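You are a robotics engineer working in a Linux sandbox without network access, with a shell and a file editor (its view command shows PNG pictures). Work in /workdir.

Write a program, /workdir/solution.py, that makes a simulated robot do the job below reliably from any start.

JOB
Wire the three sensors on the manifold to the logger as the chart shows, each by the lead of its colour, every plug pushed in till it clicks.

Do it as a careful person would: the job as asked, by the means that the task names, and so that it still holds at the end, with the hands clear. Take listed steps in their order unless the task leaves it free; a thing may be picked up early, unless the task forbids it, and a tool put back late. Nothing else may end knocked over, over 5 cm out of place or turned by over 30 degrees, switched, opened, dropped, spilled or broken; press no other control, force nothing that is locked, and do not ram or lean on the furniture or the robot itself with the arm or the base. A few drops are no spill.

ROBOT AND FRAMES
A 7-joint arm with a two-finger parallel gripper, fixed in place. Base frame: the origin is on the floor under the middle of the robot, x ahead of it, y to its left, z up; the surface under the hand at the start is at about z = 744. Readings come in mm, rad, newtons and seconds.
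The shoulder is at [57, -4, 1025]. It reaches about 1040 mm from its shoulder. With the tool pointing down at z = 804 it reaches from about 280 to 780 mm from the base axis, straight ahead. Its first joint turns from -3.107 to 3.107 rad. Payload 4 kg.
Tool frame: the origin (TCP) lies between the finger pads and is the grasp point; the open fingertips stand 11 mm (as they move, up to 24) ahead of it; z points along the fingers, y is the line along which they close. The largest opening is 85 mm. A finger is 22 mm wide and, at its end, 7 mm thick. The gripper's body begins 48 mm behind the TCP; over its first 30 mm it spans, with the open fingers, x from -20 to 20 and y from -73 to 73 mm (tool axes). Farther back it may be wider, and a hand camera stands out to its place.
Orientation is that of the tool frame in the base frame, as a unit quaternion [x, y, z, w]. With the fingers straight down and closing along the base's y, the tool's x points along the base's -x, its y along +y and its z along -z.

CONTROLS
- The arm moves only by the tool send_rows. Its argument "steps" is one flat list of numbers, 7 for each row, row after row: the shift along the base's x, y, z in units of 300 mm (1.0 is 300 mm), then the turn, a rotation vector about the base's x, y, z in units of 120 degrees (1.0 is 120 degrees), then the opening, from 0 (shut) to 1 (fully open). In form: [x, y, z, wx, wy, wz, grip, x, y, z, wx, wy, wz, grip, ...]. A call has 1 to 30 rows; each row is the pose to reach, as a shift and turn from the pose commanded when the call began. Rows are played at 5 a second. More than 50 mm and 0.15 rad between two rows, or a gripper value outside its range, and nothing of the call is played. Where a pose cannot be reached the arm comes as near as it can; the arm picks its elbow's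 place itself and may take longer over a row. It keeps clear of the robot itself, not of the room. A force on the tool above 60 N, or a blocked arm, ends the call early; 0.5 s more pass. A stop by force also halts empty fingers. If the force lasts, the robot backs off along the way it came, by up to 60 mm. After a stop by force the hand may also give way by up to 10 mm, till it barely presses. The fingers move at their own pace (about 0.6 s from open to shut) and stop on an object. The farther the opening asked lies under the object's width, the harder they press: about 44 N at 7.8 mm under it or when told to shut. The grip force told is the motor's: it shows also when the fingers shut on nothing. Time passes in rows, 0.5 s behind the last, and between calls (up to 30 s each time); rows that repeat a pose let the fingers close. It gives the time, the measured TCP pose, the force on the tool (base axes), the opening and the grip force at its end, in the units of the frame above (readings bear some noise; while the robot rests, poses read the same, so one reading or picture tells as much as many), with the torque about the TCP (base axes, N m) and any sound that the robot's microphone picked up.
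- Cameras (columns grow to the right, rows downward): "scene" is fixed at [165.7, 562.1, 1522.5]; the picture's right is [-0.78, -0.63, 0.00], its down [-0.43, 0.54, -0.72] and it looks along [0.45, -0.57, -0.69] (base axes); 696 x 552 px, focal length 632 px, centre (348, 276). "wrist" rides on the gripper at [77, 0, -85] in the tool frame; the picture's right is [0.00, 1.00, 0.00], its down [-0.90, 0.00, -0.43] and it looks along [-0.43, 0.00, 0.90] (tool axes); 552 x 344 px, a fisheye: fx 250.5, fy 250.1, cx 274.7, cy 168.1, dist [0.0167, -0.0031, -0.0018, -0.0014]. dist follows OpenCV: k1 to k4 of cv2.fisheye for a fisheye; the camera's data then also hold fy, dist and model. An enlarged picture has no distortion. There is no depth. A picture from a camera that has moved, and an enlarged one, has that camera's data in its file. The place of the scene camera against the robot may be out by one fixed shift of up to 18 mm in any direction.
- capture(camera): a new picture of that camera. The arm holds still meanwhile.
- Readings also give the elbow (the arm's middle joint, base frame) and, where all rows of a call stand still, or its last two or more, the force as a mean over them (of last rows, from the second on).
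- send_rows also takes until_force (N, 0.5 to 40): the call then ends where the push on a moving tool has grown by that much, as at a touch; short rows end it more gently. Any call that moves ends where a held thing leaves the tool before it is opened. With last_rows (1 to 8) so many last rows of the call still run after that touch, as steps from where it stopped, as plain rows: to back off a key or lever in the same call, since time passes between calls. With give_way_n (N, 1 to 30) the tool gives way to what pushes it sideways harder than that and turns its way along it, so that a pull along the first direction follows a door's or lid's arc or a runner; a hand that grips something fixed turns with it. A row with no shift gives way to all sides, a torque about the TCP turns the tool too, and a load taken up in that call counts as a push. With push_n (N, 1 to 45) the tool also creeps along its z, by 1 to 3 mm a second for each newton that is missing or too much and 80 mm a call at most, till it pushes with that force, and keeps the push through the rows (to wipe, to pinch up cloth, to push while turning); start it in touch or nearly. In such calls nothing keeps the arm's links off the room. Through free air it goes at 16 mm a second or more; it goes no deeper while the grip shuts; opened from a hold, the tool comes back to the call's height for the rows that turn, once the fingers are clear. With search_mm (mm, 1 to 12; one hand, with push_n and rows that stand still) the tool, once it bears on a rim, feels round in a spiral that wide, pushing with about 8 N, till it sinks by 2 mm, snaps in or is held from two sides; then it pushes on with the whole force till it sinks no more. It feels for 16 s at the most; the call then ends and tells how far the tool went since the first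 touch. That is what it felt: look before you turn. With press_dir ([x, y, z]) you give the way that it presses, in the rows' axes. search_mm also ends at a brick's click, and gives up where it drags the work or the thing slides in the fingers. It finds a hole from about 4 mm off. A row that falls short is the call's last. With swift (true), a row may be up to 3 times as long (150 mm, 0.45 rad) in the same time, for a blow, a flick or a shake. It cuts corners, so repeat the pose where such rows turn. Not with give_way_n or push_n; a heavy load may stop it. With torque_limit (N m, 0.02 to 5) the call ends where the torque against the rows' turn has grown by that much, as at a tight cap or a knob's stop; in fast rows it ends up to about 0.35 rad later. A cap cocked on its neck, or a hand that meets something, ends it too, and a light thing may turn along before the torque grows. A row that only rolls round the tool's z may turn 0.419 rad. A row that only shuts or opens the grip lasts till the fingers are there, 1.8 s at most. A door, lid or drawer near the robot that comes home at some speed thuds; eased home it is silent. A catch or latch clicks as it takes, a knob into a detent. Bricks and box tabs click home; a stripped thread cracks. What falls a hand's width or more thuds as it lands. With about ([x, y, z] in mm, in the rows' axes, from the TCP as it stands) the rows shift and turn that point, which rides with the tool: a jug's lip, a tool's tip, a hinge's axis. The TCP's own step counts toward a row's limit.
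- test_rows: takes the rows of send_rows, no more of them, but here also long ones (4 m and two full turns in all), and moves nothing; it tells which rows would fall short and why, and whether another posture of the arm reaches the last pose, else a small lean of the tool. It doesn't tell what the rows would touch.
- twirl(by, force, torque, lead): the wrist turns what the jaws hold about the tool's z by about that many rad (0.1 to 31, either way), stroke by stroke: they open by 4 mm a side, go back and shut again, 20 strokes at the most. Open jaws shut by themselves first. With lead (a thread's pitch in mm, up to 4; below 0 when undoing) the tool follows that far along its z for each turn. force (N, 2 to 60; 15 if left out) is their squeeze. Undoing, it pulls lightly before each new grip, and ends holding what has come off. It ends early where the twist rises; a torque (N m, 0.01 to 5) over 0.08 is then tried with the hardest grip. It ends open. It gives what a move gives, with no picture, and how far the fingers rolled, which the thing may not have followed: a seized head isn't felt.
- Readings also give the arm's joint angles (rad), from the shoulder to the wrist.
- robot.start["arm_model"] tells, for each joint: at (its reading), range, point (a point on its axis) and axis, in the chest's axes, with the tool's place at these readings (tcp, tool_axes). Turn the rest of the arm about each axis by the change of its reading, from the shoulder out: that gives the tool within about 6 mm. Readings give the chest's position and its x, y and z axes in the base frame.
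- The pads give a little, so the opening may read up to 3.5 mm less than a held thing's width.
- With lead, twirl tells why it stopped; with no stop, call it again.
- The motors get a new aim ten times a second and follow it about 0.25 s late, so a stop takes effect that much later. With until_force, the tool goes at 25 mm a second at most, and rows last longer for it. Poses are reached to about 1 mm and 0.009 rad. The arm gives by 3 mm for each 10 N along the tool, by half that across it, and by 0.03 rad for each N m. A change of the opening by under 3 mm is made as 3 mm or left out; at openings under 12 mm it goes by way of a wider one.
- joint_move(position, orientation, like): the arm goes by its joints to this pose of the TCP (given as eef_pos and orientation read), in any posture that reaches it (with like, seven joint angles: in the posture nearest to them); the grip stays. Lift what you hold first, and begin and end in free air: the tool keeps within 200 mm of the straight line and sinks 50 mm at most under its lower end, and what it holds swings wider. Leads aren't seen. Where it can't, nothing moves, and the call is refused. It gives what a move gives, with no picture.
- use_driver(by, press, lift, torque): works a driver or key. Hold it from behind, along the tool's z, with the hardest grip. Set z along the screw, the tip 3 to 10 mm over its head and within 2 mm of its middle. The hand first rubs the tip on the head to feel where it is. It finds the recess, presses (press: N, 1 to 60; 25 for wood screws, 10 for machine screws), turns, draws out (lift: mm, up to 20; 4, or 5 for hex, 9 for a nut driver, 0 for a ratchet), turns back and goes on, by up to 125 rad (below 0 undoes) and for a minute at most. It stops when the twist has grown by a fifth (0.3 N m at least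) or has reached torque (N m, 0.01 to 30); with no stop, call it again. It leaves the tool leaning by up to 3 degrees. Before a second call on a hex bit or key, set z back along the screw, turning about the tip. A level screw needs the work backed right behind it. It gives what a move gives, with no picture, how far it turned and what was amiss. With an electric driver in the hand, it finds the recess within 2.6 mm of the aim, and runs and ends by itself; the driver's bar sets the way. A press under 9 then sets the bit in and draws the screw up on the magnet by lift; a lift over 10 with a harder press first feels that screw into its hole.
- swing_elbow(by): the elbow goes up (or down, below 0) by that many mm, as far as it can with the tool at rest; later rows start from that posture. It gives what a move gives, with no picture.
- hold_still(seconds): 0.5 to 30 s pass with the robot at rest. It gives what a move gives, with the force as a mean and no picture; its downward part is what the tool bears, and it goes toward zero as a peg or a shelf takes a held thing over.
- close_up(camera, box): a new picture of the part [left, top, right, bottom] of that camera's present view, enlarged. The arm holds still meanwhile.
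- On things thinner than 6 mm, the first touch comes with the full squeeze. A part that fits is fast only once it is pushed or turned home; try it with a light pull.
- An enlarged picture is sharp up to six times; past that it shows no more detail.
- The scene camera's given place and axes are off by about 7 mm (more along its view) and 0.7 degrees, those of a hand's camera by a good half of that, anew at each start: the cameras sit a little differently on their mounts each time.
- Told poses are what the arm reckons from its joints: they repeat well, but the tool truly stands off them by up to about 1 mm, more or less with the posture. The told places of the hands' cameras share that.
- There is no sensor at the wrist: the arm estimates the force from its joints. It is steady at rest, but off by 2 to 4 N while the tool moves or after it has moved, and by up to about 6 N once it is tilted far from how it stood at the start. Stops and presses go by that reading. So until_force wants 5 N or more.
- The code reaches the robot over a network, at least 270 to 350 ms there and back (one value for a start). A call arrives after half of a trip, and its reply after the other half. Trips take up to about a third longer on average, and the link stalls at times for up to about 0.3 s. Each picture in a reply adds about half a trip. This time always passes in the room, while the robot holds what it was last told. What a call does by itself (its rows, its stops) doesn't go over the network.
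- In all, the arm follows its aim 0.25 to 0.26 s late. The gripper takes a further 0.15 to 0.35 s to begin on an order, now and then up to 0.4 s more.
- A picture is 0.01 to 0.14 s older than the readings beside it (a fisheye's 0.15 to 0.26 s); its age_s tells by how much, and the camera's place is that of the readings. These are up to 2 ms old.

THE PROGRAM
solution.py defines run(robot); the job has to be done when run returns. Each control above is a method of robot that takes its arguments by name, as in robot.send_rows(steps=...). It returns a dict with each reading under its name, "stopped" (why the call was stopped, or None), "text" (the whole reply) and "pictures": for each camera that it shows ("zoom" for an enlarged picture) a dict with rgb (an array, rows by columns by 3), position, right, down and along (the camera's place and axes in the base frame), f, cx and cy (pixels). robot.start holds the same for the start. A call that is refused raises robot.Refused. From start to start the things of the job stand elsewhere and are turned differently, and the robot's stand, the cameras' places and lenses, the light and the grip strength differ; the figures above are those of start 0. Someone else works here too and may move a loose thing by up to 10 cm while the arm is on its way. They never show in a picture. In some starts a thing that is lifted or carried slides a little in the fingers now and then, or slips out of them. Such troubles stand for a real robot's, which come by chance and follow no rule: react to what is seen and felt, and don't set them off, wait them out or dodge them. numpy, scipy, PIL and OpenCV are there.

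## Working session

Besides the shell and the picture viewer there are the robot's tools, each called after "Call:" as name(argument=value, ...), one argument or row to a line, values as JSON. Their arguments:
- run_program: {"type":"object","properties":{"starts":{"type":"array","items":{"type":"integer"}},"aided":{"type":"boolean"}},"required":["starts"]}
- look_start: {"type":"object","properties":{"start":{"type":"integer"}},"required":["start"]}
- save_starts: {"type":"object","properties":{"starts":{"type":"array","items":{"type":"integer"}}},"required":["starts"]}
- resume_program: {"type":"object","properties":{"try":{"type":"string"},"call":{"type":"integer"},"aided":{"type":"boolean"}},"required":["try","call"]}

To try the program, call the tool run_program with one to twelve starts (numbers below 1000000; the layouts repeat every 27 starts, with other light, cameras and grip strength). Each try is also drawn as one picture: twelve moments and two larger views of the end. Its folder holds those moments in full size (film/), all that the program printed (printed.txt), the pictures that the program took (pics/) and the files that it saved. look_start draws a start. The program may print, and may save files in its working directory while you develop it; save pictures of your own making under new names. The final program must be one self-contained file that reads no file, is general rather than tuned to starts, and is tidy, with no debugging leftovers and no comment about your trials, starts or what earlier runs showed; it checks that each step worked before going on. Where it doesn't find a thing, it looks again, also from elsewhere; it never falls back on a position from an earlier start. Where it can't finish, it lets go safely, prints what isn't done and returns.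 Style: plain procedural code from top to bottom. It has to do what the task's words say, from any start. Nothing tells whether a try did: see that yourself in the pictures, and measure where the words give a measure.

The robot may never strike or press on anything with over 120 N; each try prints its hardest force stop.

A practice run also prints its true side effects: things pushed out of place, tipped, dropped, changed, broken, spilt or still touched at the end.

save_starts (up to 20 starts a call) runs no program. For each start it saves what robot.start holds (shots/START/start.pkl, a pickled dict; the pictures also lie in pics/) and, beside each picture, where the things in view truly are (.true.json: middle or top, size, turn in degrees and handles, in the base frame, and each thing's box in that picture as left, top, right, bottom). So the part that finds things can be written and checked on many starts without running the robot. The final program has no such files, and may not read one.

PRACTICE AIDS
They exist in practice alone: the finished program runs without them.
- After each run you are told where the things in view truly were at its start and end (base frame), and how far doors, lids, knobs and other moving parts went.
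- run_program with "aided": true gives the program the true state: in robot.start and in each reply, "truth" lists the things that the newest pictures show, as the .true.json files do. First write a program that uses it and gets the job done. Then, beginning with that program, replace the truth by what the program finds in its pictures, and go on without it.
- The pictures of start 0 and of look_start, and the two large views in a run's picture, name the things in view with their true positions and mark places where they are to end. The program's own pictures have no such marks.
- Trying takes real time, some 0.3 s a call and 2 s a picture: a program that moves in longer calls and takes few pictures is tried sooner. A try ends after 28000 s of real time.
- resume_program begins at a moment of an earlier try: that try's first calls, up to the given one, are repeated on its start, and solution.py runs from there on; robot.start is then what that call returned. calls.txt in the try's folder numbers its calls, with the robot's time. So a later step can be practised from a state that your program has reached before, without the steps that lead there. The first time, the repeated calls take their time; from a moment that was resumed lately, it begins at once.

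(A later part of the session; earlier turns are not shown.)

```bash
cd /workdir && wc -l src/* && cat runs/017_start22/out.txt | head -50; tail -40 runs/017_start22/log.txt; ls runs/017_start22/pics | head -80
```

```text
  259 src/10_head.py
  149 src/20_sockets.py
  101 src/30_chart.py
  196 src/40_plugs.py
  145 src/50_take.py
  155 src/60_insert.py
  110 src/70_run.py
   23 src/90_look.py
   21 src/91_test.py
   46 src/99_log.py
 1205 total
Not done: the leads and sockets were not found, so nothing is wired
joint_move 10.3 {} [528.8, 108.8, 1100.0] F [2.0, -0.3, -0.8] op 85.1 q [-1.2, 0.4, -1.9, 2.1, -1.8, -0.7, -1.2] sw -0.42 el 1406 []
swing_elbow 12.2 {} [528.9, 108.9, 1100.2] F [2.3, 0.6, 0.0] op 85.1 q [-1.0, 0.7, -2.0, 2.1, -1.7, -1.0, -1.3] sw -0.59 el 1350 []
send_rows 14.6 {} [549.2, 111.5, 1121.0] F [0.8, -1.1, -0.6] op 85.1 q [-0.4, 0.8, -1.6, 1.1, -2.2, -1.8, -0.6] sw -0.71 el 1324 []
send_rows 18.8 {} [457.1, -2.6, 970.9] F [1.4, 0.9, 0.0] op 85.1 q [-1.1, 0.7, -1.8, 2.3, -1.8, -1.0, -1.4] sw -0.64 el 1346 []
send_rows 23.0 {} [489.9, 379.5, 971.5] F [-0.6, -0.9, 0.7] op 85.1 q [0.3, 0.8, -1.2, 1.6, -1.8, -1.4, -1.8] sw -0.67 el 1319 []
send_rows 27.6 {} [492.5, 21.0, 1025.1] F [0.3, 0.1, 0.8] op 85.1 q [-1.1, 0.7, -1.9, 2.2, -1.8, -1.0, -1.4] sw -0.59 el 1360 []
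send_rows 30.9 {} [531.9, 21.1, 878.5] F [0.8, 0.1, -0.6] op 85.1 q [-0.8, 0.9, -1.4, 2.3, -1.3, -1.0, -1.7] sw -0.76 el 1294 []
send_rows 34.7 {} [555.2, -8.8, 921.3] F [-0.1, 0.4, -0.9] op 85.1 q [-1.0, 1.1, -1.7, 1.9, -1.9, -1.2, -0.5] sw -0.89 el 1216 []
send_rows 38.2 {} [552.7, 19.7, 913.3] F [0.3, -1.6, 0.9] op 85.1 q [-0.7, 1.0, -1.4, 1.7, -2.0, -1.3, -1.0] sw -0.81 el 1273 []
send_rows 41.7 {} [556.7, 45.3, 921.5] F [0.5, -1.4, -1.0] op 85.1 q [-0.5, 0.8, -1.3, 1.8, -1.9, -1.2, -1.8] sw -0.68 el 1323 []
send_rows 46.0 {} [479.3, 359.5, 1024.1] F [0.6, -0.1, -0.1] op 85.1 q [0.3, 0.7, -1.3, 1.6, -1.8, -1.5, -1.8] sw -0.63 el 1344 []
send_rows 49.3 {} [520.2, 357.1, 878.5] F [-0.2, -0.2, -0.5] op 85.1 q [0.3, 1.0, -1.1, 1.7, -1.6, -1.3, -2.0] sw -0.73 el 1271 []
send_rows 52.9 {} [542.9, 329.6, 921.6] F [-0.8, -0.7, 1.6] op 85.1 q [-0.1, 1.0, -1.4, 1.6, -1.8, -1.2, -1.1] sw -0.83 el 1257 []
send_rows 56.6 {} [539.0, 356.6, 913.0] F [-1.1, -0.3, -0.1] op 85.1 q [0.2, 1.0, -1.3, 1.3, -2.0, -1.4, -1.4] sw -0.82 el 1246 []
send_rows 60.2 {} [545.0, 382.2, 921.5] F [-0.3, 0.4, -0.5] op 85.1 q [0.4, 1.0, -1.0, 1.1, -1.9, -1.6, -2.0] sw -0.74 el 1249 []
send_rows 63.4 {} [496.5, 381.4, 915.1] F [-1.0, -1.8, 1.4] op 85.1 q [0.4, 0.9, -1.0, 1.5, -1.8, -1.4, -2.1] sw -0.69 el 1286 []
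send_rows 66.9 {} [495.5, 335.5, 914.9] F [0.2, 0.1, -0.9] op 85.1 q [0.1, 0.8, -1.2, 1.9, -1.6, -1.2, -1.8] sw -0.70 el 1311 []
send_rows 70.0 {} [495.4, 336.0, 950.2] F [1.6, -0.4, -1.4] op 85.1 q [0.1, 0.8, -1.3, 1.8, -1.7, -1.2, -1.7] sw -0.67 el 1328 []
send_rows 71.7 {} [496.1, 335.9, 1045.5] F [0.9, -0.9, -1.8] op 85.1 q [0.0, 0.7, -1.4, 1.6, -1.9, -1.3, -1.4] sw -0.62 el 1355 []
000_scene.json
000_scene.png
000_wrist.json
000_wrist.png
005_zoom.json
005_zoom.png
006_zoom.json
006_zoom.png
008_zoom.json
008_zoom.png
010_zoom.json
010_zoom.png
011_zoom.json
011_zoom.png
014_zoom.json
014_zoom.png
016_zoom.json
016_zoom.png
017_zoom.json
017_zoom.png
019_zoom.json
019_zoom.png
021_zoom.json
021_zoom.png
022_zoom.json
022_zoom.png
023_zoom.json
023_zoom.png
026_zoom.json
026_zoom.png
027_zoom.json
027_zoom.png
028_zoom.json
028_zoom.png
030_zoom.json
030_zoom.png
031_zoom.json
031_zoom.png
032_zoom.json
032_zoom.png
035_zoom.json
035_zoom.png
036_zoom.json
036_zoom.png
037_zoom.json
037_zoom.png
039_zoom.json
039_zoom.png
040_zoom.json
040_zoom.png
042_zoom.json
042_zoom.png
044_zoom.json
044_zoom.png
045_zoom.json
045_zoom.png
046_zoom.json
046_zoom.png
049_zoom.json
049_zoom.png
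050_zoom.json
050_zoom.png
051_zoom.json
051_zoom.png
053_zoom.json
053_zoom.png
054_zoom.json
054_zoom.png
055_zoom.json
055_zoom.png
058_zoom.json
058_zoom.png
059_zoom.json
059_zoom.png
060_zoom.json
060_zoom.png
063_zoom.json
063_zoom.png
064_zoom.json
064_zoom.png
```

```bash
cd /workdir && cat src/10_head.py src/20_sockets.py
```

```text
"""Wire the three sensors on the manifold to the logger as the chart shows.

The hand's camera finds the sockets, reads the chart and measures each plug. Every plug is
taken by its sides, lined up with its socket in one picture, and pushed in till it snaps.
Lengths are in mm, angles in rad, forces in N.
"""
from itertools import combinations, permutations, product

import cv2
import numpy as np
from scipy.optimize import least_squares
from scipy.spatial.transform import Rotation

UP = np.array([0.0, 0.0, 1.0])
BENCH_GUESS = 744.0      # stated height of the bench, used only until it has been measured
SOCKET_HEIGHT = 41.0     # of the sockets' axes over the bench, roughly
RIM = (28.3, 20.0)       # width and height of the light line round a sensor's socket
FULL_OPENING = 85.0
FINGERTIP = 24.0         # how far the nearly shut fingertips stand ahead of the TCP
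SHOULDER = np.array([57.0, -4.0, 1025.0])
HAND_LENGTH = 309.0      # from the wrist's middle to the TCP
WRIST_REACH = (265.0, 715.0)
HARD_GRIP = 20.0         # cost of a grip above which the plug is drawn clear first

# Hue range (degrees) and least saturation of each lead, and the mix of R, G and B that is
# high on the lead and low on bench, fingers and fittings.
COLOURS = {
    "red": {"hue": (-25, 22), "saturation": 0.55, "mix": (1.0, -1.15, 0.0)},
    "yellow": {"hue": (30, 62), "saturation": 0.66, "mix": (0.6, 0.4, -1.45)},
    "blue": {"hue": (195, 240), "saturation": 0.45, "mix": (-1.0, 0.0, 1.0)},
}

# Shapes of the plugs at size 1, with x from the cord to the tip. A part is the convex hull of
# its sections, each (x, half width, half height, corner radius).
PLUGS = {
    "flat": {
        "parts": [
            [(-26.5, 3.0, 3.0, 3.0), (-12.5, 5.0, 5.0, 5.0)],
            [(-12.5, 12.9, 9.7, 0.3), (-12.1, 13.9, 10.7, 1.2), (-11.0, 14.4, 11.2, 1.7),
             (12.5, 14.4, 11.2, 1.7), (13.6, 13.9, 10.7, 1.2), (14.0, 12.9, 9.7, 0.3)],
        ],
        "width": 30.0, "height": 22.4, "shoulder": 14.0, "tip": 26.5,
        "hold": -3.0, "sunk": 2.0, "leans": (0.45, 0.3, 0.55, 0.15),
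    },
    "round": {
        "parts": [
            [(-25.5, 3.0, 3.0, 3.0), (-12.5, 5.0, 5.0, 5.0)],
            [(-12.5, 7.4, 7.4, 7.4), (-11.5, 8.2, 8.2, 8.2), (4.0, 8.2, 8.2, 8.2)],
            [(2.5, 8.2, 8.2, 8.2), (4.5, 8.9, 8.9, 8.9), (15.0, 8.9, 8.9, 8.9), (16.0, 8.0, 8.0, 8.0)],
        ],
        "width": 18.0, "height": 18.0, "shoulder": 16.0, "tip": 26.0,
        "hold": -4.0, "sunk": 4.5, "leans": (0.25, 0.15, 0.35, 0.08),
    },
}

# Views of a row of sockets, as (turn, lean, distance, tilt). The last ones are spares.
SOCKET_VIEWS = ((0, 0.65, 340, 0.05), (0, 0.6, 215, 0.38), (0.55, 0.4, 240, 0.3), (0, 0.2, 240, 0.42),
                (-0.55, 0.4, 240, 0.3), (-0.25, 0.55, 260, 0.35), (0.25, 0.55, 260, 0.35))

# Views of the bench, as (swing about the base, shift forward, turn, lean).
BENCH_VIEWS = ((0, 0, 0, 0.1), (0, 30, 0, 0.5), (0.4, 0, 0, 0.1), (-0.4, 0, 0, 0.1), (0, -130, 0, 0.05),
               (0, 60, 0.5, 0.55), (0, 60, -0.5, 0.55))


# ---------------------------------------------------------------- geometry

def unit(vector):
    return vector / np.linalg.norm(vector)


def ahead(heading):
    return np.array([np.cos(heading), np.sin(heading), 0.0])


def left(heading):
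    return np.array([-np.sin(heading), np.cos(heading), 0.0])


def heading_of(vector):
    return np.arctan2(vector[1], vector[0])


def tool_rotation(heading, lean):
    """Fingers down and leaning forward along the heading, with the camera behind them."""
    return Rotation.from_euler("ZY", [heading, np.pi - lean])


def project(picture, points):
    offset = np.asarray(points, float) - picture["position"]
    x, y, z = offset @ picture["right"], offset @ picture["down"], offset @ picture["along"]
    if "dist" in picture:
        radius = np.maximum(np.hypot(x, y), 1e-9)
        angle = np.arctan2(radius, z)
        scale = angle * np.polyval([*picture["dist"][::-1], 1.0], angle ** 2) / radius
    else:
        scale = 1.0 / np.maximum(z, 1e-3)
    return np.stack([picture["cx"] + picture["f"] * x * scale,
                     picture["cy"] + picture.get("fy", picture["f"]) * y * scale], -1)


def camera_axes(picture):
    return np.array([picture["right"], picture["down"], picture["along"]]).T


def camera_rays(picture, pixels):
    """Rays through pixels of an undistorted picture, in the camera's own axes."""
    flat = (np.asarray(pixels, float) - [picture["cx"], picture["cy"]]) / picture["f"]
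    return np.concatenate([flat, np.ones_like(flat[..., :1])], -1)


def onto_plane(picture, pixels, point, normal=UP):
    rays = camera_rays(picture, pixels) @ camera_axes(picture).T
    return picture["position"] + rays * ((point - picture["position"]) @ normal / (rays @ normal))[..., None]


def pixels_per_mm(picture, point):
    return picture["f"] / ((point - picture["position"]) @ picture["along"])


def sample(image, pixels, outside=0):
    pixels = np.asarray(pixels, np.float32)
    return cv2.remap(image, pixels[..., 0], pixels[..., 1], cv2.INTER_LINEAR, borderValue=outside)


def plane_grid(middle, across, down, half_width, half_height, step):
    columns = np.arange(-half_width, half_width + step / 2, step)
    rows = np.arange(-half_height, half_height + step / 2, step)
    return middle + columns[None, :, None] * across + rows[:, None, None] * down


def grey(picture):
    return picture["rgb"].astype(np.float32).mean(2)


def colour_masks(picture):
    smooth = cv2.GaussianBlur(picture["rgb"].astype(np.float32) / 255, (0, 0), 0.8)
    hue, saturation, value = cv2.split(cv2.cvtColor(smooth, cv2.COLOR_RGB2HSV))
    hue = (hue + 60) % 360 - 60
    return {name: ((hue > c["hue"][0]) & (hue < c["hue"][1]) & (saturation > c["saturation"])
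                   & (value > 0.16)).astype(np.uint8) for name, c in COLOURS.items()}


# ---------------------------------------------------------------- arm and camera

def new_arm(robot):
    """What is known of the arm: its last readings, and the hand's camera in the tool frame."""
    arm = {"robot": robot, "grip": 1.0, "mount_error": np.zeros(6)}
    note(arm, robot.start)
    wrist = robot.start["pictures"]["wrist"]
    arm["lens"] = wrist
    arm["camera_at"] = arm["rot"].inv().apply(wrist["position"] - arm["pos"])
    arm["camera_axes"] = arm["rot"].inv().as_matrix() @ camera_axes(wrist)
    return arm


def note(arm, reply):
    arm["pos"] = np.array(reply["eef_pos"], float)
    arm["rot"] = Rotation.from_quat(reply["orientation"])
    arm["opening"] = reply["opening"]
    arm["joints"] = reply["joint angles"]
    arm["snapped"] = arm.get("snapped") or "snap" in str(reply.get("heard"))
    return reply


def move(arm, pos, rot=None, step=40.0, **options):
    """Go straight to a pose, in rows of at most the given length."""
    rot = arm["rot"] if rot is None else rot
    while True:
        shift = pos - arm["pos"]
        turn = (rot * arm["rot"].inv()).as_rotvec()
        count = int(max(1, np.ceil(np.linalg.norm(shift) / step), np.ceil(np.linalg.norm(turn) / 0.12)))
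        parts = [min(1.0, row / count) for row in range(1, min(count, 29) + 2)]
        rows = [[*(shift * part / 300), *(turn * part / np.radians(120)), arm["grip"]] for part in parts]
        before = arm["pos"]
        reply = note(arm, arm["robot"].send_rows(steps=np.ravel(rows).tolist(), **options))
        if parts[-1] == 1.0 or reply["stopped"] or np.linalg.norm(arm["pos"] - before) < step:
            return reply


def set_opening(arm, opening):
    arm["grip"] = float(np.clip(opening / FULL_OPENING, 0, 1))
    return note(arm, arm["robot"].send_rows(steps=[0.0] * 6 + [arm["grip"]]))


def press(arm, direction, force, shift=np.zeros(3), turn=np.zeros(3), **options):
    """Push along a direction with a force, after a small shift and turn."""
    row = [*(shift / 300).tolist(), *(turn / np.radians(120)).tolist(), arm["grip"]]
    return note(arm, arm["robot"].send_rows(steps=row * 6, push_n=force, press_dir=direction.tolist(), **options))


def out_of_reach(pos, rot):
    """By how much a pose lies too far from the shoulder, or too near to it."""
    distance = np.linalg.norm(pos - rot.apply([0, 0, HAND_LENGTH]) - SHOULDER)
    return max(0.0, WRIST_REACH[0] - distance, distance - WRIST_REACH[1])


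def free_the_wrist(arm, heading):
    """Take the posture in which the hand can turn far to both sides of the way it reaches."""
    for reach, height in ((540, 1100), (590, 1120), (500, 1150)):
        try:
            note(arm, arm["robot"].joint_move(
                position=(ahead(heading) * reach + UP * height).tolist(),
                orientation=tool_rotation(heading, 0.85).as_quat().tolist(),
                like=[heading - 1.1, 0.85, -1.5, 1.9, -2.0, -0.9, -1.0]))
            return True
        except arm["robot"].Refused:
            continue
    return False


def keep_elbow_out(arm):
    """With the elbow out to the right, the wrist stays clear of its limits and its dead point."""
    joints = arm["joints"]
    if joints[5] > 0 or joints[2] > 0:
        free_the_wrist(arm, heading_of(arm["pos"]))
    elif -np.sin(joints[1]) * np.sin(joints[2]) < 0.5 and joints[6] > -2.0:
        note(arm, arm["robot"].swing_elbow(by=-60))


def share_wrist_load(arm):
    """Swing the elbow till two wrist joints share a forward push; one alone is too weak for it."""
    for _ in range(3):
        roll, pitch, twist = arm["joints"][4:]
        if abs(np.sin(twist) * np.sin(pitch)) > 0.76 and roll > -2.55:
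            note(arm, arm["robot"].swing_elbow(by=30))
        elif np.cos(twist) > 0.78:
            note(arm, arm["robot"].swing_elbow(by=-45))


def aim_camera(arm, target, heading, lean, distance, tilt=0.25):
    """Look at a target along a line that is tilted forward from the fingers, clear of them."""
    keep_elbow_out(arm)
    sight = np.array([-np.sin(tilt), 0.0, np.cos(tilt)])
    rots = [tool_rotation(heading, lean + more) for more in (0, 0.08, -0.08, 0.16, -0.16, 0.24)]
    poses = [(target - rot.apply(arm["camera_at"] + distance * sight), rot) for rot in rots]
    move(arm, *min(poses, key=lambda pose: out_of_reach(*pose)))


def remounted(picture, error):
    """The picture with its camera shifted and turned by the error of the mount."""
    axes = camera_axes(picture)
    right, down, along = (axes @ Rotation.from_rotvec(error[3:]).as_matrix()).T
    return {**picture, "position": picture["position"] + axes @ error[:3],
            "right": right, "down": down, "along": along}


def zoom(arm, target, half_size):
    """An enlarged picture from the hand's camera, of so many mm to each side of a target."""
    right, down, along = (arm["rot"].as_matrix() @ arm["camera_axes"]).T
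    view = remounted({**arm["lens"], "position": arm["pos"] + arm["rot"].apply(arm["camera_at"]),
                      "right": right, "down": down, "along": along}, arm["mount_error"])
    height, width = view["rgb"].shape[:2]
    half = view["f"] * np.arctan(half_size / np.linalg.norm(target - view["position"]))
    half = np.clip(half, 46, height / 2 - 1)
    u, v = np.clip(project(view, target), half, [width - 1 - half, height - 1 - half])
    box = [float(edge) for edge in (u - half, v - half, u + half, v + half)]
    return remounted(arm["robot"].close_up(camera="wrist", box=box)["pictures"]["zoom"], arm["mount_error"])


# ---------------------------------------------------------------- sockets

def find_rings(picture):
    """Middles of the logger's sockets: a dark hole in a light ring in a dark ring."""
    image = cv2.GaussianBlur(grey(picture), (0, 0), 0.7)
    paper = cv2.morphologyEx(image, cv2.MORPH_CLOSE, np.ones((61, 61), np.uint8))
    found = []
    for level in (0.62, 0.5, 0.72, 0.4):
        contours, tree = cv2.findContours((image < level * paper).astype(np.uint8),
                                          cv2.RETR_TREE, cv2.CHAIN_APPROX_NONE)
        for index, outer in enumerate(contours):
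            ring = tree[0][index][2]
            hole = tree[0][ring][2] if ring >= 0 else -1
            if hole < 0 or len(outer) < 40 or min(len(contours[ring]), len(contours[hole])) < 12:
                continue
            middle, (short, long), _ = cv2.fitEllipse(outer)
            area = cv2.contourArea(outer)
            inner = np.array([cv2.fitEllipse(contours[k])[0] for k in (ring, hole)])
            if (abs(area / (np.pi * short * long / 4) - 1) < 0.04 and short > 0.35 * long
                    and 0.12 < cv2.contourArea(contours[hole]) / area < 0.42
                    and np.abs(inner - middle).max() < 0.07 * long
                    and all(np.linalg.norm(inner[0] - other) > 6 for other in found)):
                found.append(inner[0])
    return found


def face_patch(picture, middle, heading, half_width, half_height, step):
    """A part of an upright face, as seen squarely from the front."""
    grid = plane_grid(middle, -left(heading), -UP, half_width, half_height, step)
    return sample(grey(picture), project(picture, grid))


def find_rims(picture, place, heading, reach, turns):
    """Middles of the sensors' sockets: thin light rectangles on an upright face round a place."""
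    step, found = 0.25, []
    for turn in turns:
        patch = face_patch(picture, place, heading + turn, reach + 20, 0.7 * reach + 20, step)
        ground = cv2.morphologyEx(cv2.GaussianBlur(patch, (0, 0), 1), cv2.MORPH_OPEN, np.ones((11, 11), np.uint8))
        lines = np.clip(np.log((patch + 10) / (ground + 10)), 0, 0.35)
        best = np.zeros_like(lines)
        for size in np.arange(0.82, 1.28, 0.02):
            w, h = (int(round(side * size / step / 2)) for side in RIM)
            frame = cv2.rectangle(np.zeros((2 * h + 11, 2 * w + 11), np.float32), (5, 5), (2 * w + 5, 2 * h + 5), 1)
            score = cv2.matchTemplate(lines, cv2.GaussianBlur(frame, (0, 0), 1.5), cv2.TM_CCOEFF_NORMED)
            best = np.maximum(best, np.pad(score, ((h + 5,), (w + 5,))))
        for v, u in np.argwhere((best > 0.5) & (best == cv2.dilate(best, np.ones((81, 81), np.uint8)))):
            across, down = (u - (best.shape[1] - 1) / 2) * step, (v - (best.shape[0] - 1) / 2) * step
            found.append((best[v, u], project(picture, place - left(heading + turn) * across - UP * down)))
    middles = []
    for _, middle in sorted(found, key=lambda entry: -entry[0]):
        if all(np.linalg.norm(middle - other) > 10 * pixels_per_mm(picture, place) for other in middles):
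            middles.append(middle)
    return middles


def find_sockets(picture, kind, place, heading, reach, turns=(0,)):
    return find_rims(picture, place, heading, reach, turns) if kind == "flat" else find_rings(picture)


def row_of_three(points):
    """The three points that best form an evenly spaced row, from the robot's left to its right."""
    best, least = None, 9.0
    for trio in combinations(points, 3):
        for middle in range(3):
            first, last = (trio[k] for k in range(3) if k != middle)
            bend = np.linalg.norm((first + last) / 2 - trio[middle])
            if bend < least and 90 < np.linalg.norm(first - last) < 290:
                best, least = np.array([first, trio[middle], last]), bend
    if best is not None and np.cross(best[2], best[0])[2] < 0:
        best = best[::-1]
    return best


def row_heading(row):
    """The way in which plugs go into a row of sockets."""
    return heading_of(row[0] - row[2]) - np.pi / 2


def search_row(arm, kind, place, heading):
    """Look for a row of sockets round a place, from one viewpoint after another."""
    for forward, aside, turn in ((0, 0, 0), (0, 0, 0.4), (0, 0, -0.4), (-90, 0, 0), (90, 0, 0),
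                                 (0, 220, 0), (0, -220, 0), (0, 440, 0), (0, -440, 0)):
        target = place + ahead(heading) * forward + left(heading) * aside
        aim_camera(arm, target, heading + turn, 0.55, 330, tilt=0.3)
        points = []
        for offset in (0, 115, -115):
            middle = target + left(heading + turn) * offset
            picture = zoom(arm, middle, 90)
            pixels = find_sockets(picture, kind, middle, heading + turn, 90, (-0.2, -0.1, 0, 0.1, 0.2))
            points += [onto_plane(picture, pixel, place) for pixel in pixels]
            row = row_of_three(points)
            if row is not None:
                return row
    return None


def triangulate(rows, sights):
    """The sockets' places and the error of the camera's mount that best explain all sights."""
    kinds = list(rows)

    def misfit(x):
        places = x[6:].reshape(-1, 3, 3)
        misses = []
        for kind, index, picture, pixel in sights:
            camera = remounted(picture, x[:6])
            ray = unit(camera_axes(camera) @ camera_rays(camera, pixel))
            misses.append(np.cross(places[kinds.index(kind), index] - camera["position"], ray))
        return np.r_[np.ravel(misses) / 0.3, x[:3] / [3.0, 3.0, 6.0], x[3:6] / 0.005, (x[6:] - guess[6:]) / 30.0]

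    guess = np.r_[np.zeros(6), np.ravel(list(rows.values()))]
    fit = least_squares(misfit, guess, loss="soft_l1", x_scale="jac")
    misses = np.linalg.norm(fit.fun[:3 * len(sights)].reshape(-1, 3), axis=1) * 0.3
    return dict(zip(kinds, fit.x[6:].reshape(-1, 3, 3))), fit.x[:6], misses


def measure_sockets(arm, rough):
    """Sight each socket from several sides. This also calibrates the hand's camera."""
    rows, sights = dict(rough), []
    for kind in rough:
        seen = np.zeros(3, int)
        for number, (turn, lean, distance, tilt) in enumerate(SOCKET_VIEWS):
            if number >= 5 and seen.min() >= 4:
                break
            aim_camera(arm, rows[kind][1], row_heading(rows[kind]) + turn, lean, distance, tilt)
            for index, place in enumerate(rows[kind]):
                picture = zoom(arm, place, 45)
                expected = project(picture, place)
                pixels = find_sockets(picture, kind, place, row_heading(rows[kind]), 22)
                pixels = [p for p in pixels if np.linalg.norm(p - expected) < 22 * pixels_per_mm(picture, place)]
                if pixels:
                    sights.append((kind, index, picture, pixels[0]))
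                    seen[index] += 1
        if seen.min() < 2:
            return None
    rows, arm["mount_error"], misses = triangulate(rows, sights)
    dbg(f"sockets measured: {len(sights)} sights, worst miss {misses.max():.2f} mm, camera off by {arm['mount_error'][:3].round(1)} mm")

    sockets = []
    for kind, row in rows.items():
        for index, place in enumerate(row):
            views = [remounted(s[2], arm["mount_error"]) for s, miss in zip(sights, misses)
                     if s[:2] == (kind, index) and miss < 1.5]
            if len(views) < 2:
                return None
            sockets.append({"kind": kind, "at": place, "heading": row_heading(row), "views": views,
                            "size": 1.03, "filled": False})
    return sockets
```

```bash
cd /workdir && cat src/30_chart.py src/40_plugs.py
```

```text
# ---------------------------------------------------------------- chart and labels

def glyphs(ink):
    """The characters in an upright patch of ink, from left to right, each scaled to a square."""
    count, labels, stats, _ = cv2.connectedComponentsWithStats(ink.astype(np.uint8))
    height, width = ink.shape
    inner = [k for k in range(1, count) if stats[k, 0] > 0 and stats[k, 1] > 0
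             and stats[k, 0] + stats[k, 2] < width and stats[k, 1] + stats[k, 3] < height]
    tallest = max((stats[k, 3] for k in inner), default=0)
    found = []
    for k in sorted(inner, key=lambda k: stats[k, 0]):
        x, y, w, h = stats[k, :4]
        if h > 0.7 * tallest and h > 0.25 * height:
            square = cv2.resize((labels[y:y + h, x:x + w] == k).astype(np.float32), (24, 24),
                                interpolation=cv2.INTER_AREA)
            square = cv2.GaussianBlur(square, (0, 0), 0.8).ravel()
            found.append(unit(square - square.mean() + 1e-6))
    return found


def read_label(socket):
    """The last character of a socket's label in each view that shows it whole: dark under a
    sensor's socket, light over the logger's."""
    found = []
    for view in socket["views"]:
        if socket["kind"] == "flat":
            middle = socket["at"] - UP * 22 - ahead(socket["heading"]) * 3
            patch = face_patch(view, middle, socket["heading"], 17, 12, 0.2)
            paper = cv2.morphologyEx(patch, cv2.MORPH_CLOSE, np.ones((31, 31), np.uint8))
            characters, wanted = glyphs(patch < 0.6 * paper), 2
        else:
            patch = face_patch(view, socket["at"] + UP * 25, socket["heading"], 15, 14, 0.2)
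            paper = cv2.morphologyEx(patch, cv2.MORPH_CLOSE, np.ones((61, 61), np.uint8))
            characters, wanted = glyphs(patch > 0.6 * paper), 1
        if len(characters) == wanted:
            found.append(characters[-1])
    return found


def read_chart(picture):
    """For each colour, the characters on the dark plates at the two ends of its line."""
    upright = {**picture, "rgb": np.ascontiguousarray(picture["rgb"][::-1, ::-1])}
    if picture["down"][2] < 0:
        upright = picture
    image = grey(upright)
    paper = cv2.morphologyEx(image, cv2.MORPH_CLOSE, np.ones((71, 71), np.uint8))
    chart = {}
    for colour, mask in colour_masks(upright).items():
        count, labels, stats, _ = cv2.connectedComponentsWithStats(mask)
        for k in np.flatnonzero(stats[1:, 2] > 70) + 1:
            points = np.argwhere(labels == k)[:, ::-1].astype(float)
            middle = points.mean(0)
            _, spread, (way, _) = np.linalg.svd(points - middle, full_matrices=False)
            way = way * np.sign(way[0])
            length = spread[0] * np.sqrt(12 / len(points))
            if spread[1] > 0.1 * spread[0] or way[0] < 0.8:
                continue
            ends = {}
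            for side in (-1, 1):
                grid = plane_grid(middle + side * way * 0.7 * length, way, np.array([-way[1], way[0]]),
                                  0.25 * length, 0.17 * length, length / 400)
                characters = glyphs(sample(image, grid, 255) > 0.6 * sample(paper, grid, 255))
                if len(characters) in (1, 2):
                    ends["flat" if len(characters) == 2 else "round"] = characters[-1]
            if len(ends) == 2:
                chart[colour] = ends
    return chart


def match_labels(chart, sockets):
    """The socket of each plug, by matching the chart's characters with the sockets' labels.
    One label of a row may be hidden: its socket is then the one that is left."""
    wiring = {}
    for kind in PLUGS:
        row = [socket for socket in sockets if socket["kind"] == kind]
        likeness = np.array([[max((chart[colour][kind] @ glyph for glyph in label), default=0.0)
                              for colour in COLOURS] for label in map(read_label, row)])
        legible = likeness.max(1) > 0.65
        scores = sorted((sum(likeness[k, c] for c, k in enumerate(order) if legible[k]), order)
                        for order in permutations(range(3)))
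        if legible.sum() < 2 or scores[-1][0] - scores[-2][0] < 0.15:
            return None
        wiring.update({(colour, kind): row[k] for colour, k in zip(COLOURS, scores[-1][1])})
    return wiring


def find_wiring(arm, sockets, heading):
    """Read the chart that stands behind the sockets, from one viewpoint after another."""
    places = np.array([socket["at"] for socket in sockets])
    middle = (places[0] + places[-1]) / 2 + ahead(heading) * 200 + UP * 200
    chart = {}
    for aside, raised, turn in ((0, 0, 0), (0, 60, 0), (120, 30, 0), (-120, 30, 0), (0, 0, 0.3), (0, 0, -0.3)):
        target = middle + left(heading) * aside + UP * raised
        aim_camera(arm, target, heading + turn, 0.95, 500, tilt=0.22)
        chart.update(read_chart(zoom(arm, target, 270)))
        wiring = match_labels(chart, sockets) if len(chart) == len(COLOURS) else None
        if wiring:
            return wiring
    return None


# ---------------------------------------------------------------- plugs

def part_points(sections):
    angles = np.radians(np.arange(7.5, 360, 15))
    cos, sin = np.cos(angles), np.sin(angles)
    return np.concatenate([np.c_[np.full(len(angles), x), np.sign(cos) * (w - r) + r * cos,
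                                 np.sign(sin) * (h - r) + r * sin] for x, w, h, r in sections])


def on_plug(plug, points):
    """Where points of the plug's model lie in the base frame."""
    return plug["at"] + np.asarray(points, float) @ plug["rot"].as_matrix().T * plug["size"]


def plug_heading(plug):
    return heading_of(plug["rot"].apply([1, 0, 0]))


def outline(picture, plug):
    """Points of the model that lie on its outline in a picture, with their outward normals."""
    hulls, points, normals, owners = [], [], [], []
    for number, sections in enumerate(PLUGS[plug["kind"]]["parts"]):
        corners = part_points(sections)
        pixels = project(picture, on_plug(plug, corners)).astype(np.float32)
        order = cv2.convexHull(pixels, clockwise=False, returnPoints=False).ravel()
        hulls.append(pixels[order])
        order = np.r_[order, order[0]]
        sides = np.diff(pixels[order], axis=0)
        walked = np.r_[0, np.cumsum(np.linalg.norm(sides, axis=1))]
        stops = np.arange(0, walked[-1], max(1.5, 0.6 * pixels_per_mm(picture, plug["at"])))
        side = sides[np.searchsorted(walked, stops, "right") - 1]
        points.append(np.stack([np.interp(stops, walked, corners[order, k]) for k in range(3)], 1))
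        normals.append(np.c_[side[:, 1], -side[:, 0]] / np.linalg.norm(side, axis=1, keepdims=True))
        owners += [number] * len(stops)
    points, normals = np.concatenate(points), np.concatenate(normals)
    pixels = project(picture, on_plug(plug, points))
    margin = 0.3 * pixels_per_mm(picture, plug["at"])
    free = [all(number == owner or cv2.pointPolygonTest(hull, pixel.tolist(), True) < -margin
                for number, hull in enumerate(hulls)) for pixel, owner in zip(pixels, owners)]
    return points[free], normals[free]


def nearest_edges(image, pixels, normals, reach, scale):
    """How far along each normal the lead's colour falls off most steeply, and how steeply."""
    offsets = np.arange(-reach * scale - 1, reach * scale + 1.1, 0.5)
    profiles = sample(image, pixels[:, None] + offsets[None, :, None] * normals[:, None], np.nan)
    fall = np.nan_to_num(profiles[:, :-2] - profiles[:, 2:])
    best = np.clip(fall.argmax(1), 1, fall.shape[1] - 2)
    before, peak, after = (fall[np.arange(len(best)), best + k] for k in (-1, 0, 1))
    between = np.clip(0.5 * (after - before) / np.maximum(2 * peak - before - after, 1e-6), -1, 1)
    return (offsets[best + 1] + 0.5 * between) / scale, peak


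def shifted(plug, change):
    """The plug moved along and turned about its own axes, and changed in size."""
    return {**plug, "at": plug["at"] + plug["rot"].apply(change[:3]),
            "rot": plug["rot"] * Rotation.from_rotvec(change[3:6]), "size": plug["size"] + change[6]}


def fit_plug(pictures, guess, leeway, reaches=(5, 3, 2, 1.2, 0.8, 0.8)):
    """Fit the model's outline to the plug's edges. Leeway tells how far the guess may be off:
    along x, y and z, about them, and in size. "fit" is the least share of edges that agree."""
    mix = np.array(COLOURS[guess["colour"]]["mix"], np.float32)
    images = [cv2.GaussianBlur(p["rgb"].astype(np.float32) @ mix, (0, 0), 1.2) for p in pictures]
    change, leeway = np.zeros(7), np.asarray(leeway, float)
    for reach in reaches:
        plug = shifted(guess, change)
        matrix, misses, shares = [np.diag(1 / leeway)], [-change / leeway], []
        for picture, image in zip(pictures, images):
            points, normals = outline(picture, plug)
            scale = pixels_per_mm(picture, plug["at"])
            pixels = project(picture, on_plug(plug, points))
            miss, strength = nearest_edges(image, pixels, normals, max(reach, 2.5 / scale), scale)
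            sharp = strength > max(0.2 * np.percentile(strength, 80), 2.0)
            moved = [project(picture, on_plug(shifted(guess, change + 1e-3 * e), points)) for e in np.eye(7)]
            slopes = np.stack([((m - pixels) * normals).sum(1) / (1e-3 * scale) for m in moved], 1)
            weight = sharp / np.sqrt(1 + (miss / (0.3 * reach)) ** 2) / 0.6
            matrix.append(slopes * weight[:, None])
            misses.append(miss * weight)
            shares.append(np.mean(sharp & (np.abs(miss) < 0.4 + 1 / scale)))
        change = change + np.linalg.lstsq(np.concatenate(matrix), np.concatenate(misses), rcond=None)[0]
    return {**shifted(guess, change), "fit": min(shares)}


def silhouette(picture, plug, parts):
    mask = np.zeros(picture["rgb"].shape[:2], np.uint8)
    for sections in parts:
        pixels = np.clip(project(picture, on_plug(plug, part_points(sections))), -2000, 2000)
        cv2.fillConvexPoly(mask, cv2.convexHull((pixels * 8).astype(np.int32)), 1, shift=3)
    return mask


def lying_plug(picture, mask, colour, place, bench):
    """The kind and pose of a plug on the bench that best cover a thick spot of a colour mask."""
    stub = [(-36.0, 1.5, 1.5, 1.5), (-26.0, 2.0, 2.0, 2.0)]
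    u, v = project(picture, place)
    near = cv2.circle(np.zeros_like(mask), (int(u), int(v)), int(32 * pixels_per_mm(picture, place)), 1, -1) & mask
    best, most = None, 0.0
    for kind, shape in PLUGS.items():
        level = UP * (bench + shape["height"] / 2)
        middle = onto_plane(picture, (u, v), level)
        for heading in np.radians(np.arange(0, 360, 15)):
            for along in (0, -4):
                plug = {"colour": colour, "kind": kind, "size": 1.03, "at": middle + ahead(heading) * along,
                        "rot": Rotation.from_euler("z", heading)}
                drawn = silhouette(picture, plug, shape["parts"] + [stub])
                overlap = np.count_nonzero(drawn & mask) / np.count_nonzero(drawn | near)
                if overlap > most:
                    best, most = plug, overlap
    if most < 0.5:
        return None
    plug = fit_plug([picture], best, (6, 6, 1.5, 0.02, 0.04, 0.3, 0.03))
    return plug if plug["fit"] > 0.55 else None


def plugs_in(picture, bench):
    """All plugs that lie on the bench in a picture."""
    height, width = picture["rgb"].shape[:2]
    masks = colour_masks(picture)
    coloured = np.any(list(masks.values()), 0).astype(np.uint8)
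    middle = onto_plane(picture, (width / 2, height / 2), UP * (bench + 10))
    grid = plane_grid(middle, ahead(0), left(0), 320, 320, 1.0)
    pixels = project(picture, grid)
    found = []
    for colour in COLOURS:
        above = sample(masks[colour], pixels)
        bridged = cv2.morphologyEx(above, cv2.MORPH_CLOSE, np.ones((9, 9), np.uint8))
        above |= bridged & cv2.dilate(sample(coloured, pixels), np.ones((3, 3), np.uint8))
        thickness = cv2.distanceTransform(above, cv2.DIST_L2, 5)
        count, labels, stats, _ = cv2.connectedComponentsWithStats((thickness > 5.5).astype(np.uint8))
        for k in range(1, count):
            if 12 < stats[k, 4] < 1500 and stats[k, 2:4].max() < 60:
                place = np.average(grid[labels == k], 0, thickness[labels == k] - 5)
                plug = lying_plug(picture, masks[colour], colour, place, bench)
                if plug:
                    found.append({**plug, "picture": picture})
    return found


def before_faces(place, sockets):
    """How far a place lies in front of the face of the nearest socket."""
    socket = min(sockets, key=lambda s: np.linalg.norm(s["at"] - place))
    return (socket["at"] - place) @ ahead(socket["heading"])


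def survey(arm, middle, heading, lean, sockets):
    """Look down on the bench round a place on it, and return the best sight of each plug."""
    aim_camera(arm, middle, heading, lean, 470, tilt=0.17)
    plugs = {}
    for aside in (0, 245, -245):
        for plug in plugs_in(zoom(arm, middle + left(heading) * aside, 185), middle[2]):
            name = (plug["colour"], plug["kind"])
            if sockets and gap_to(plug["at"][None], fixtures(sockets)) < 4:
                continue
            if name not in plugs or plug["fit"] > plugs[name]["fit"]:
                plugs[name] = plug
    return plugs


def find_plugs(arm, middle, heading, names, sockets=()):
    """Look for the named plugs from one viewpoint after another, till all of them are seen."""
    plugs = {}
    for swing, forward, turn, lean in BENCH_VIEWS:
        place = Rotation.from_euler("z", swing).apply(middle + ahead(heading) * forward)
        seen = survey(arm, place, heading + swing + turn, lean, sockets)
        plugs = {**{name: seen[name] for name in names if name in seen}, **plugs}
        if len(plugs) == len(names):
            break
        dbg("  missing", [n for n in names if n not in plugs])
    return plugs


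def middle_of_leads(scene):
    """Roughly where the leads lie: the thin coloured things that the scene camera sees in reach."""
    headings, reaches = [], []
    for mask in colour_masks(scene).values():
        count, labels = cv2.connectedComponents(mask)
        thickness = cv2.distanceTransform(mask, cv2.DIST_L2, 3)
        places = []
        for k in range(1, count):
            pixels = np.argwhere(labels == k)[:, ::-1]
            if len(pixels) < 40 or (camera_rays(scene, pixels) @ camera_axes(scene)[2]).max() > -0.05:
                continue
            points = onto_plane(scene, pixels, UP * (BENCH_GUESS + 10))
            radius = thickness[labels == k].max() / pixels_per_mm(scene, points.mean(0))
            if radius < 22 and 250 < np.median(np.hypot(points[:, 0], points[:, 1])) < 760:
                places.extend(points)
        if places:
            places = np.array(places)
            headings.append(np.percentile(np.arctan2(places[:, 1], places[:, 0]), [4, 96]).mean())
            reaches.append(np.median(np.hypot(places[:, 0], places[:, 1])))
    if not headings:
        return None
    return ahead(np.median(headings)) * np.clip(np.median(reaches), 480, 600) + UP * BENCH_GUESS
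```

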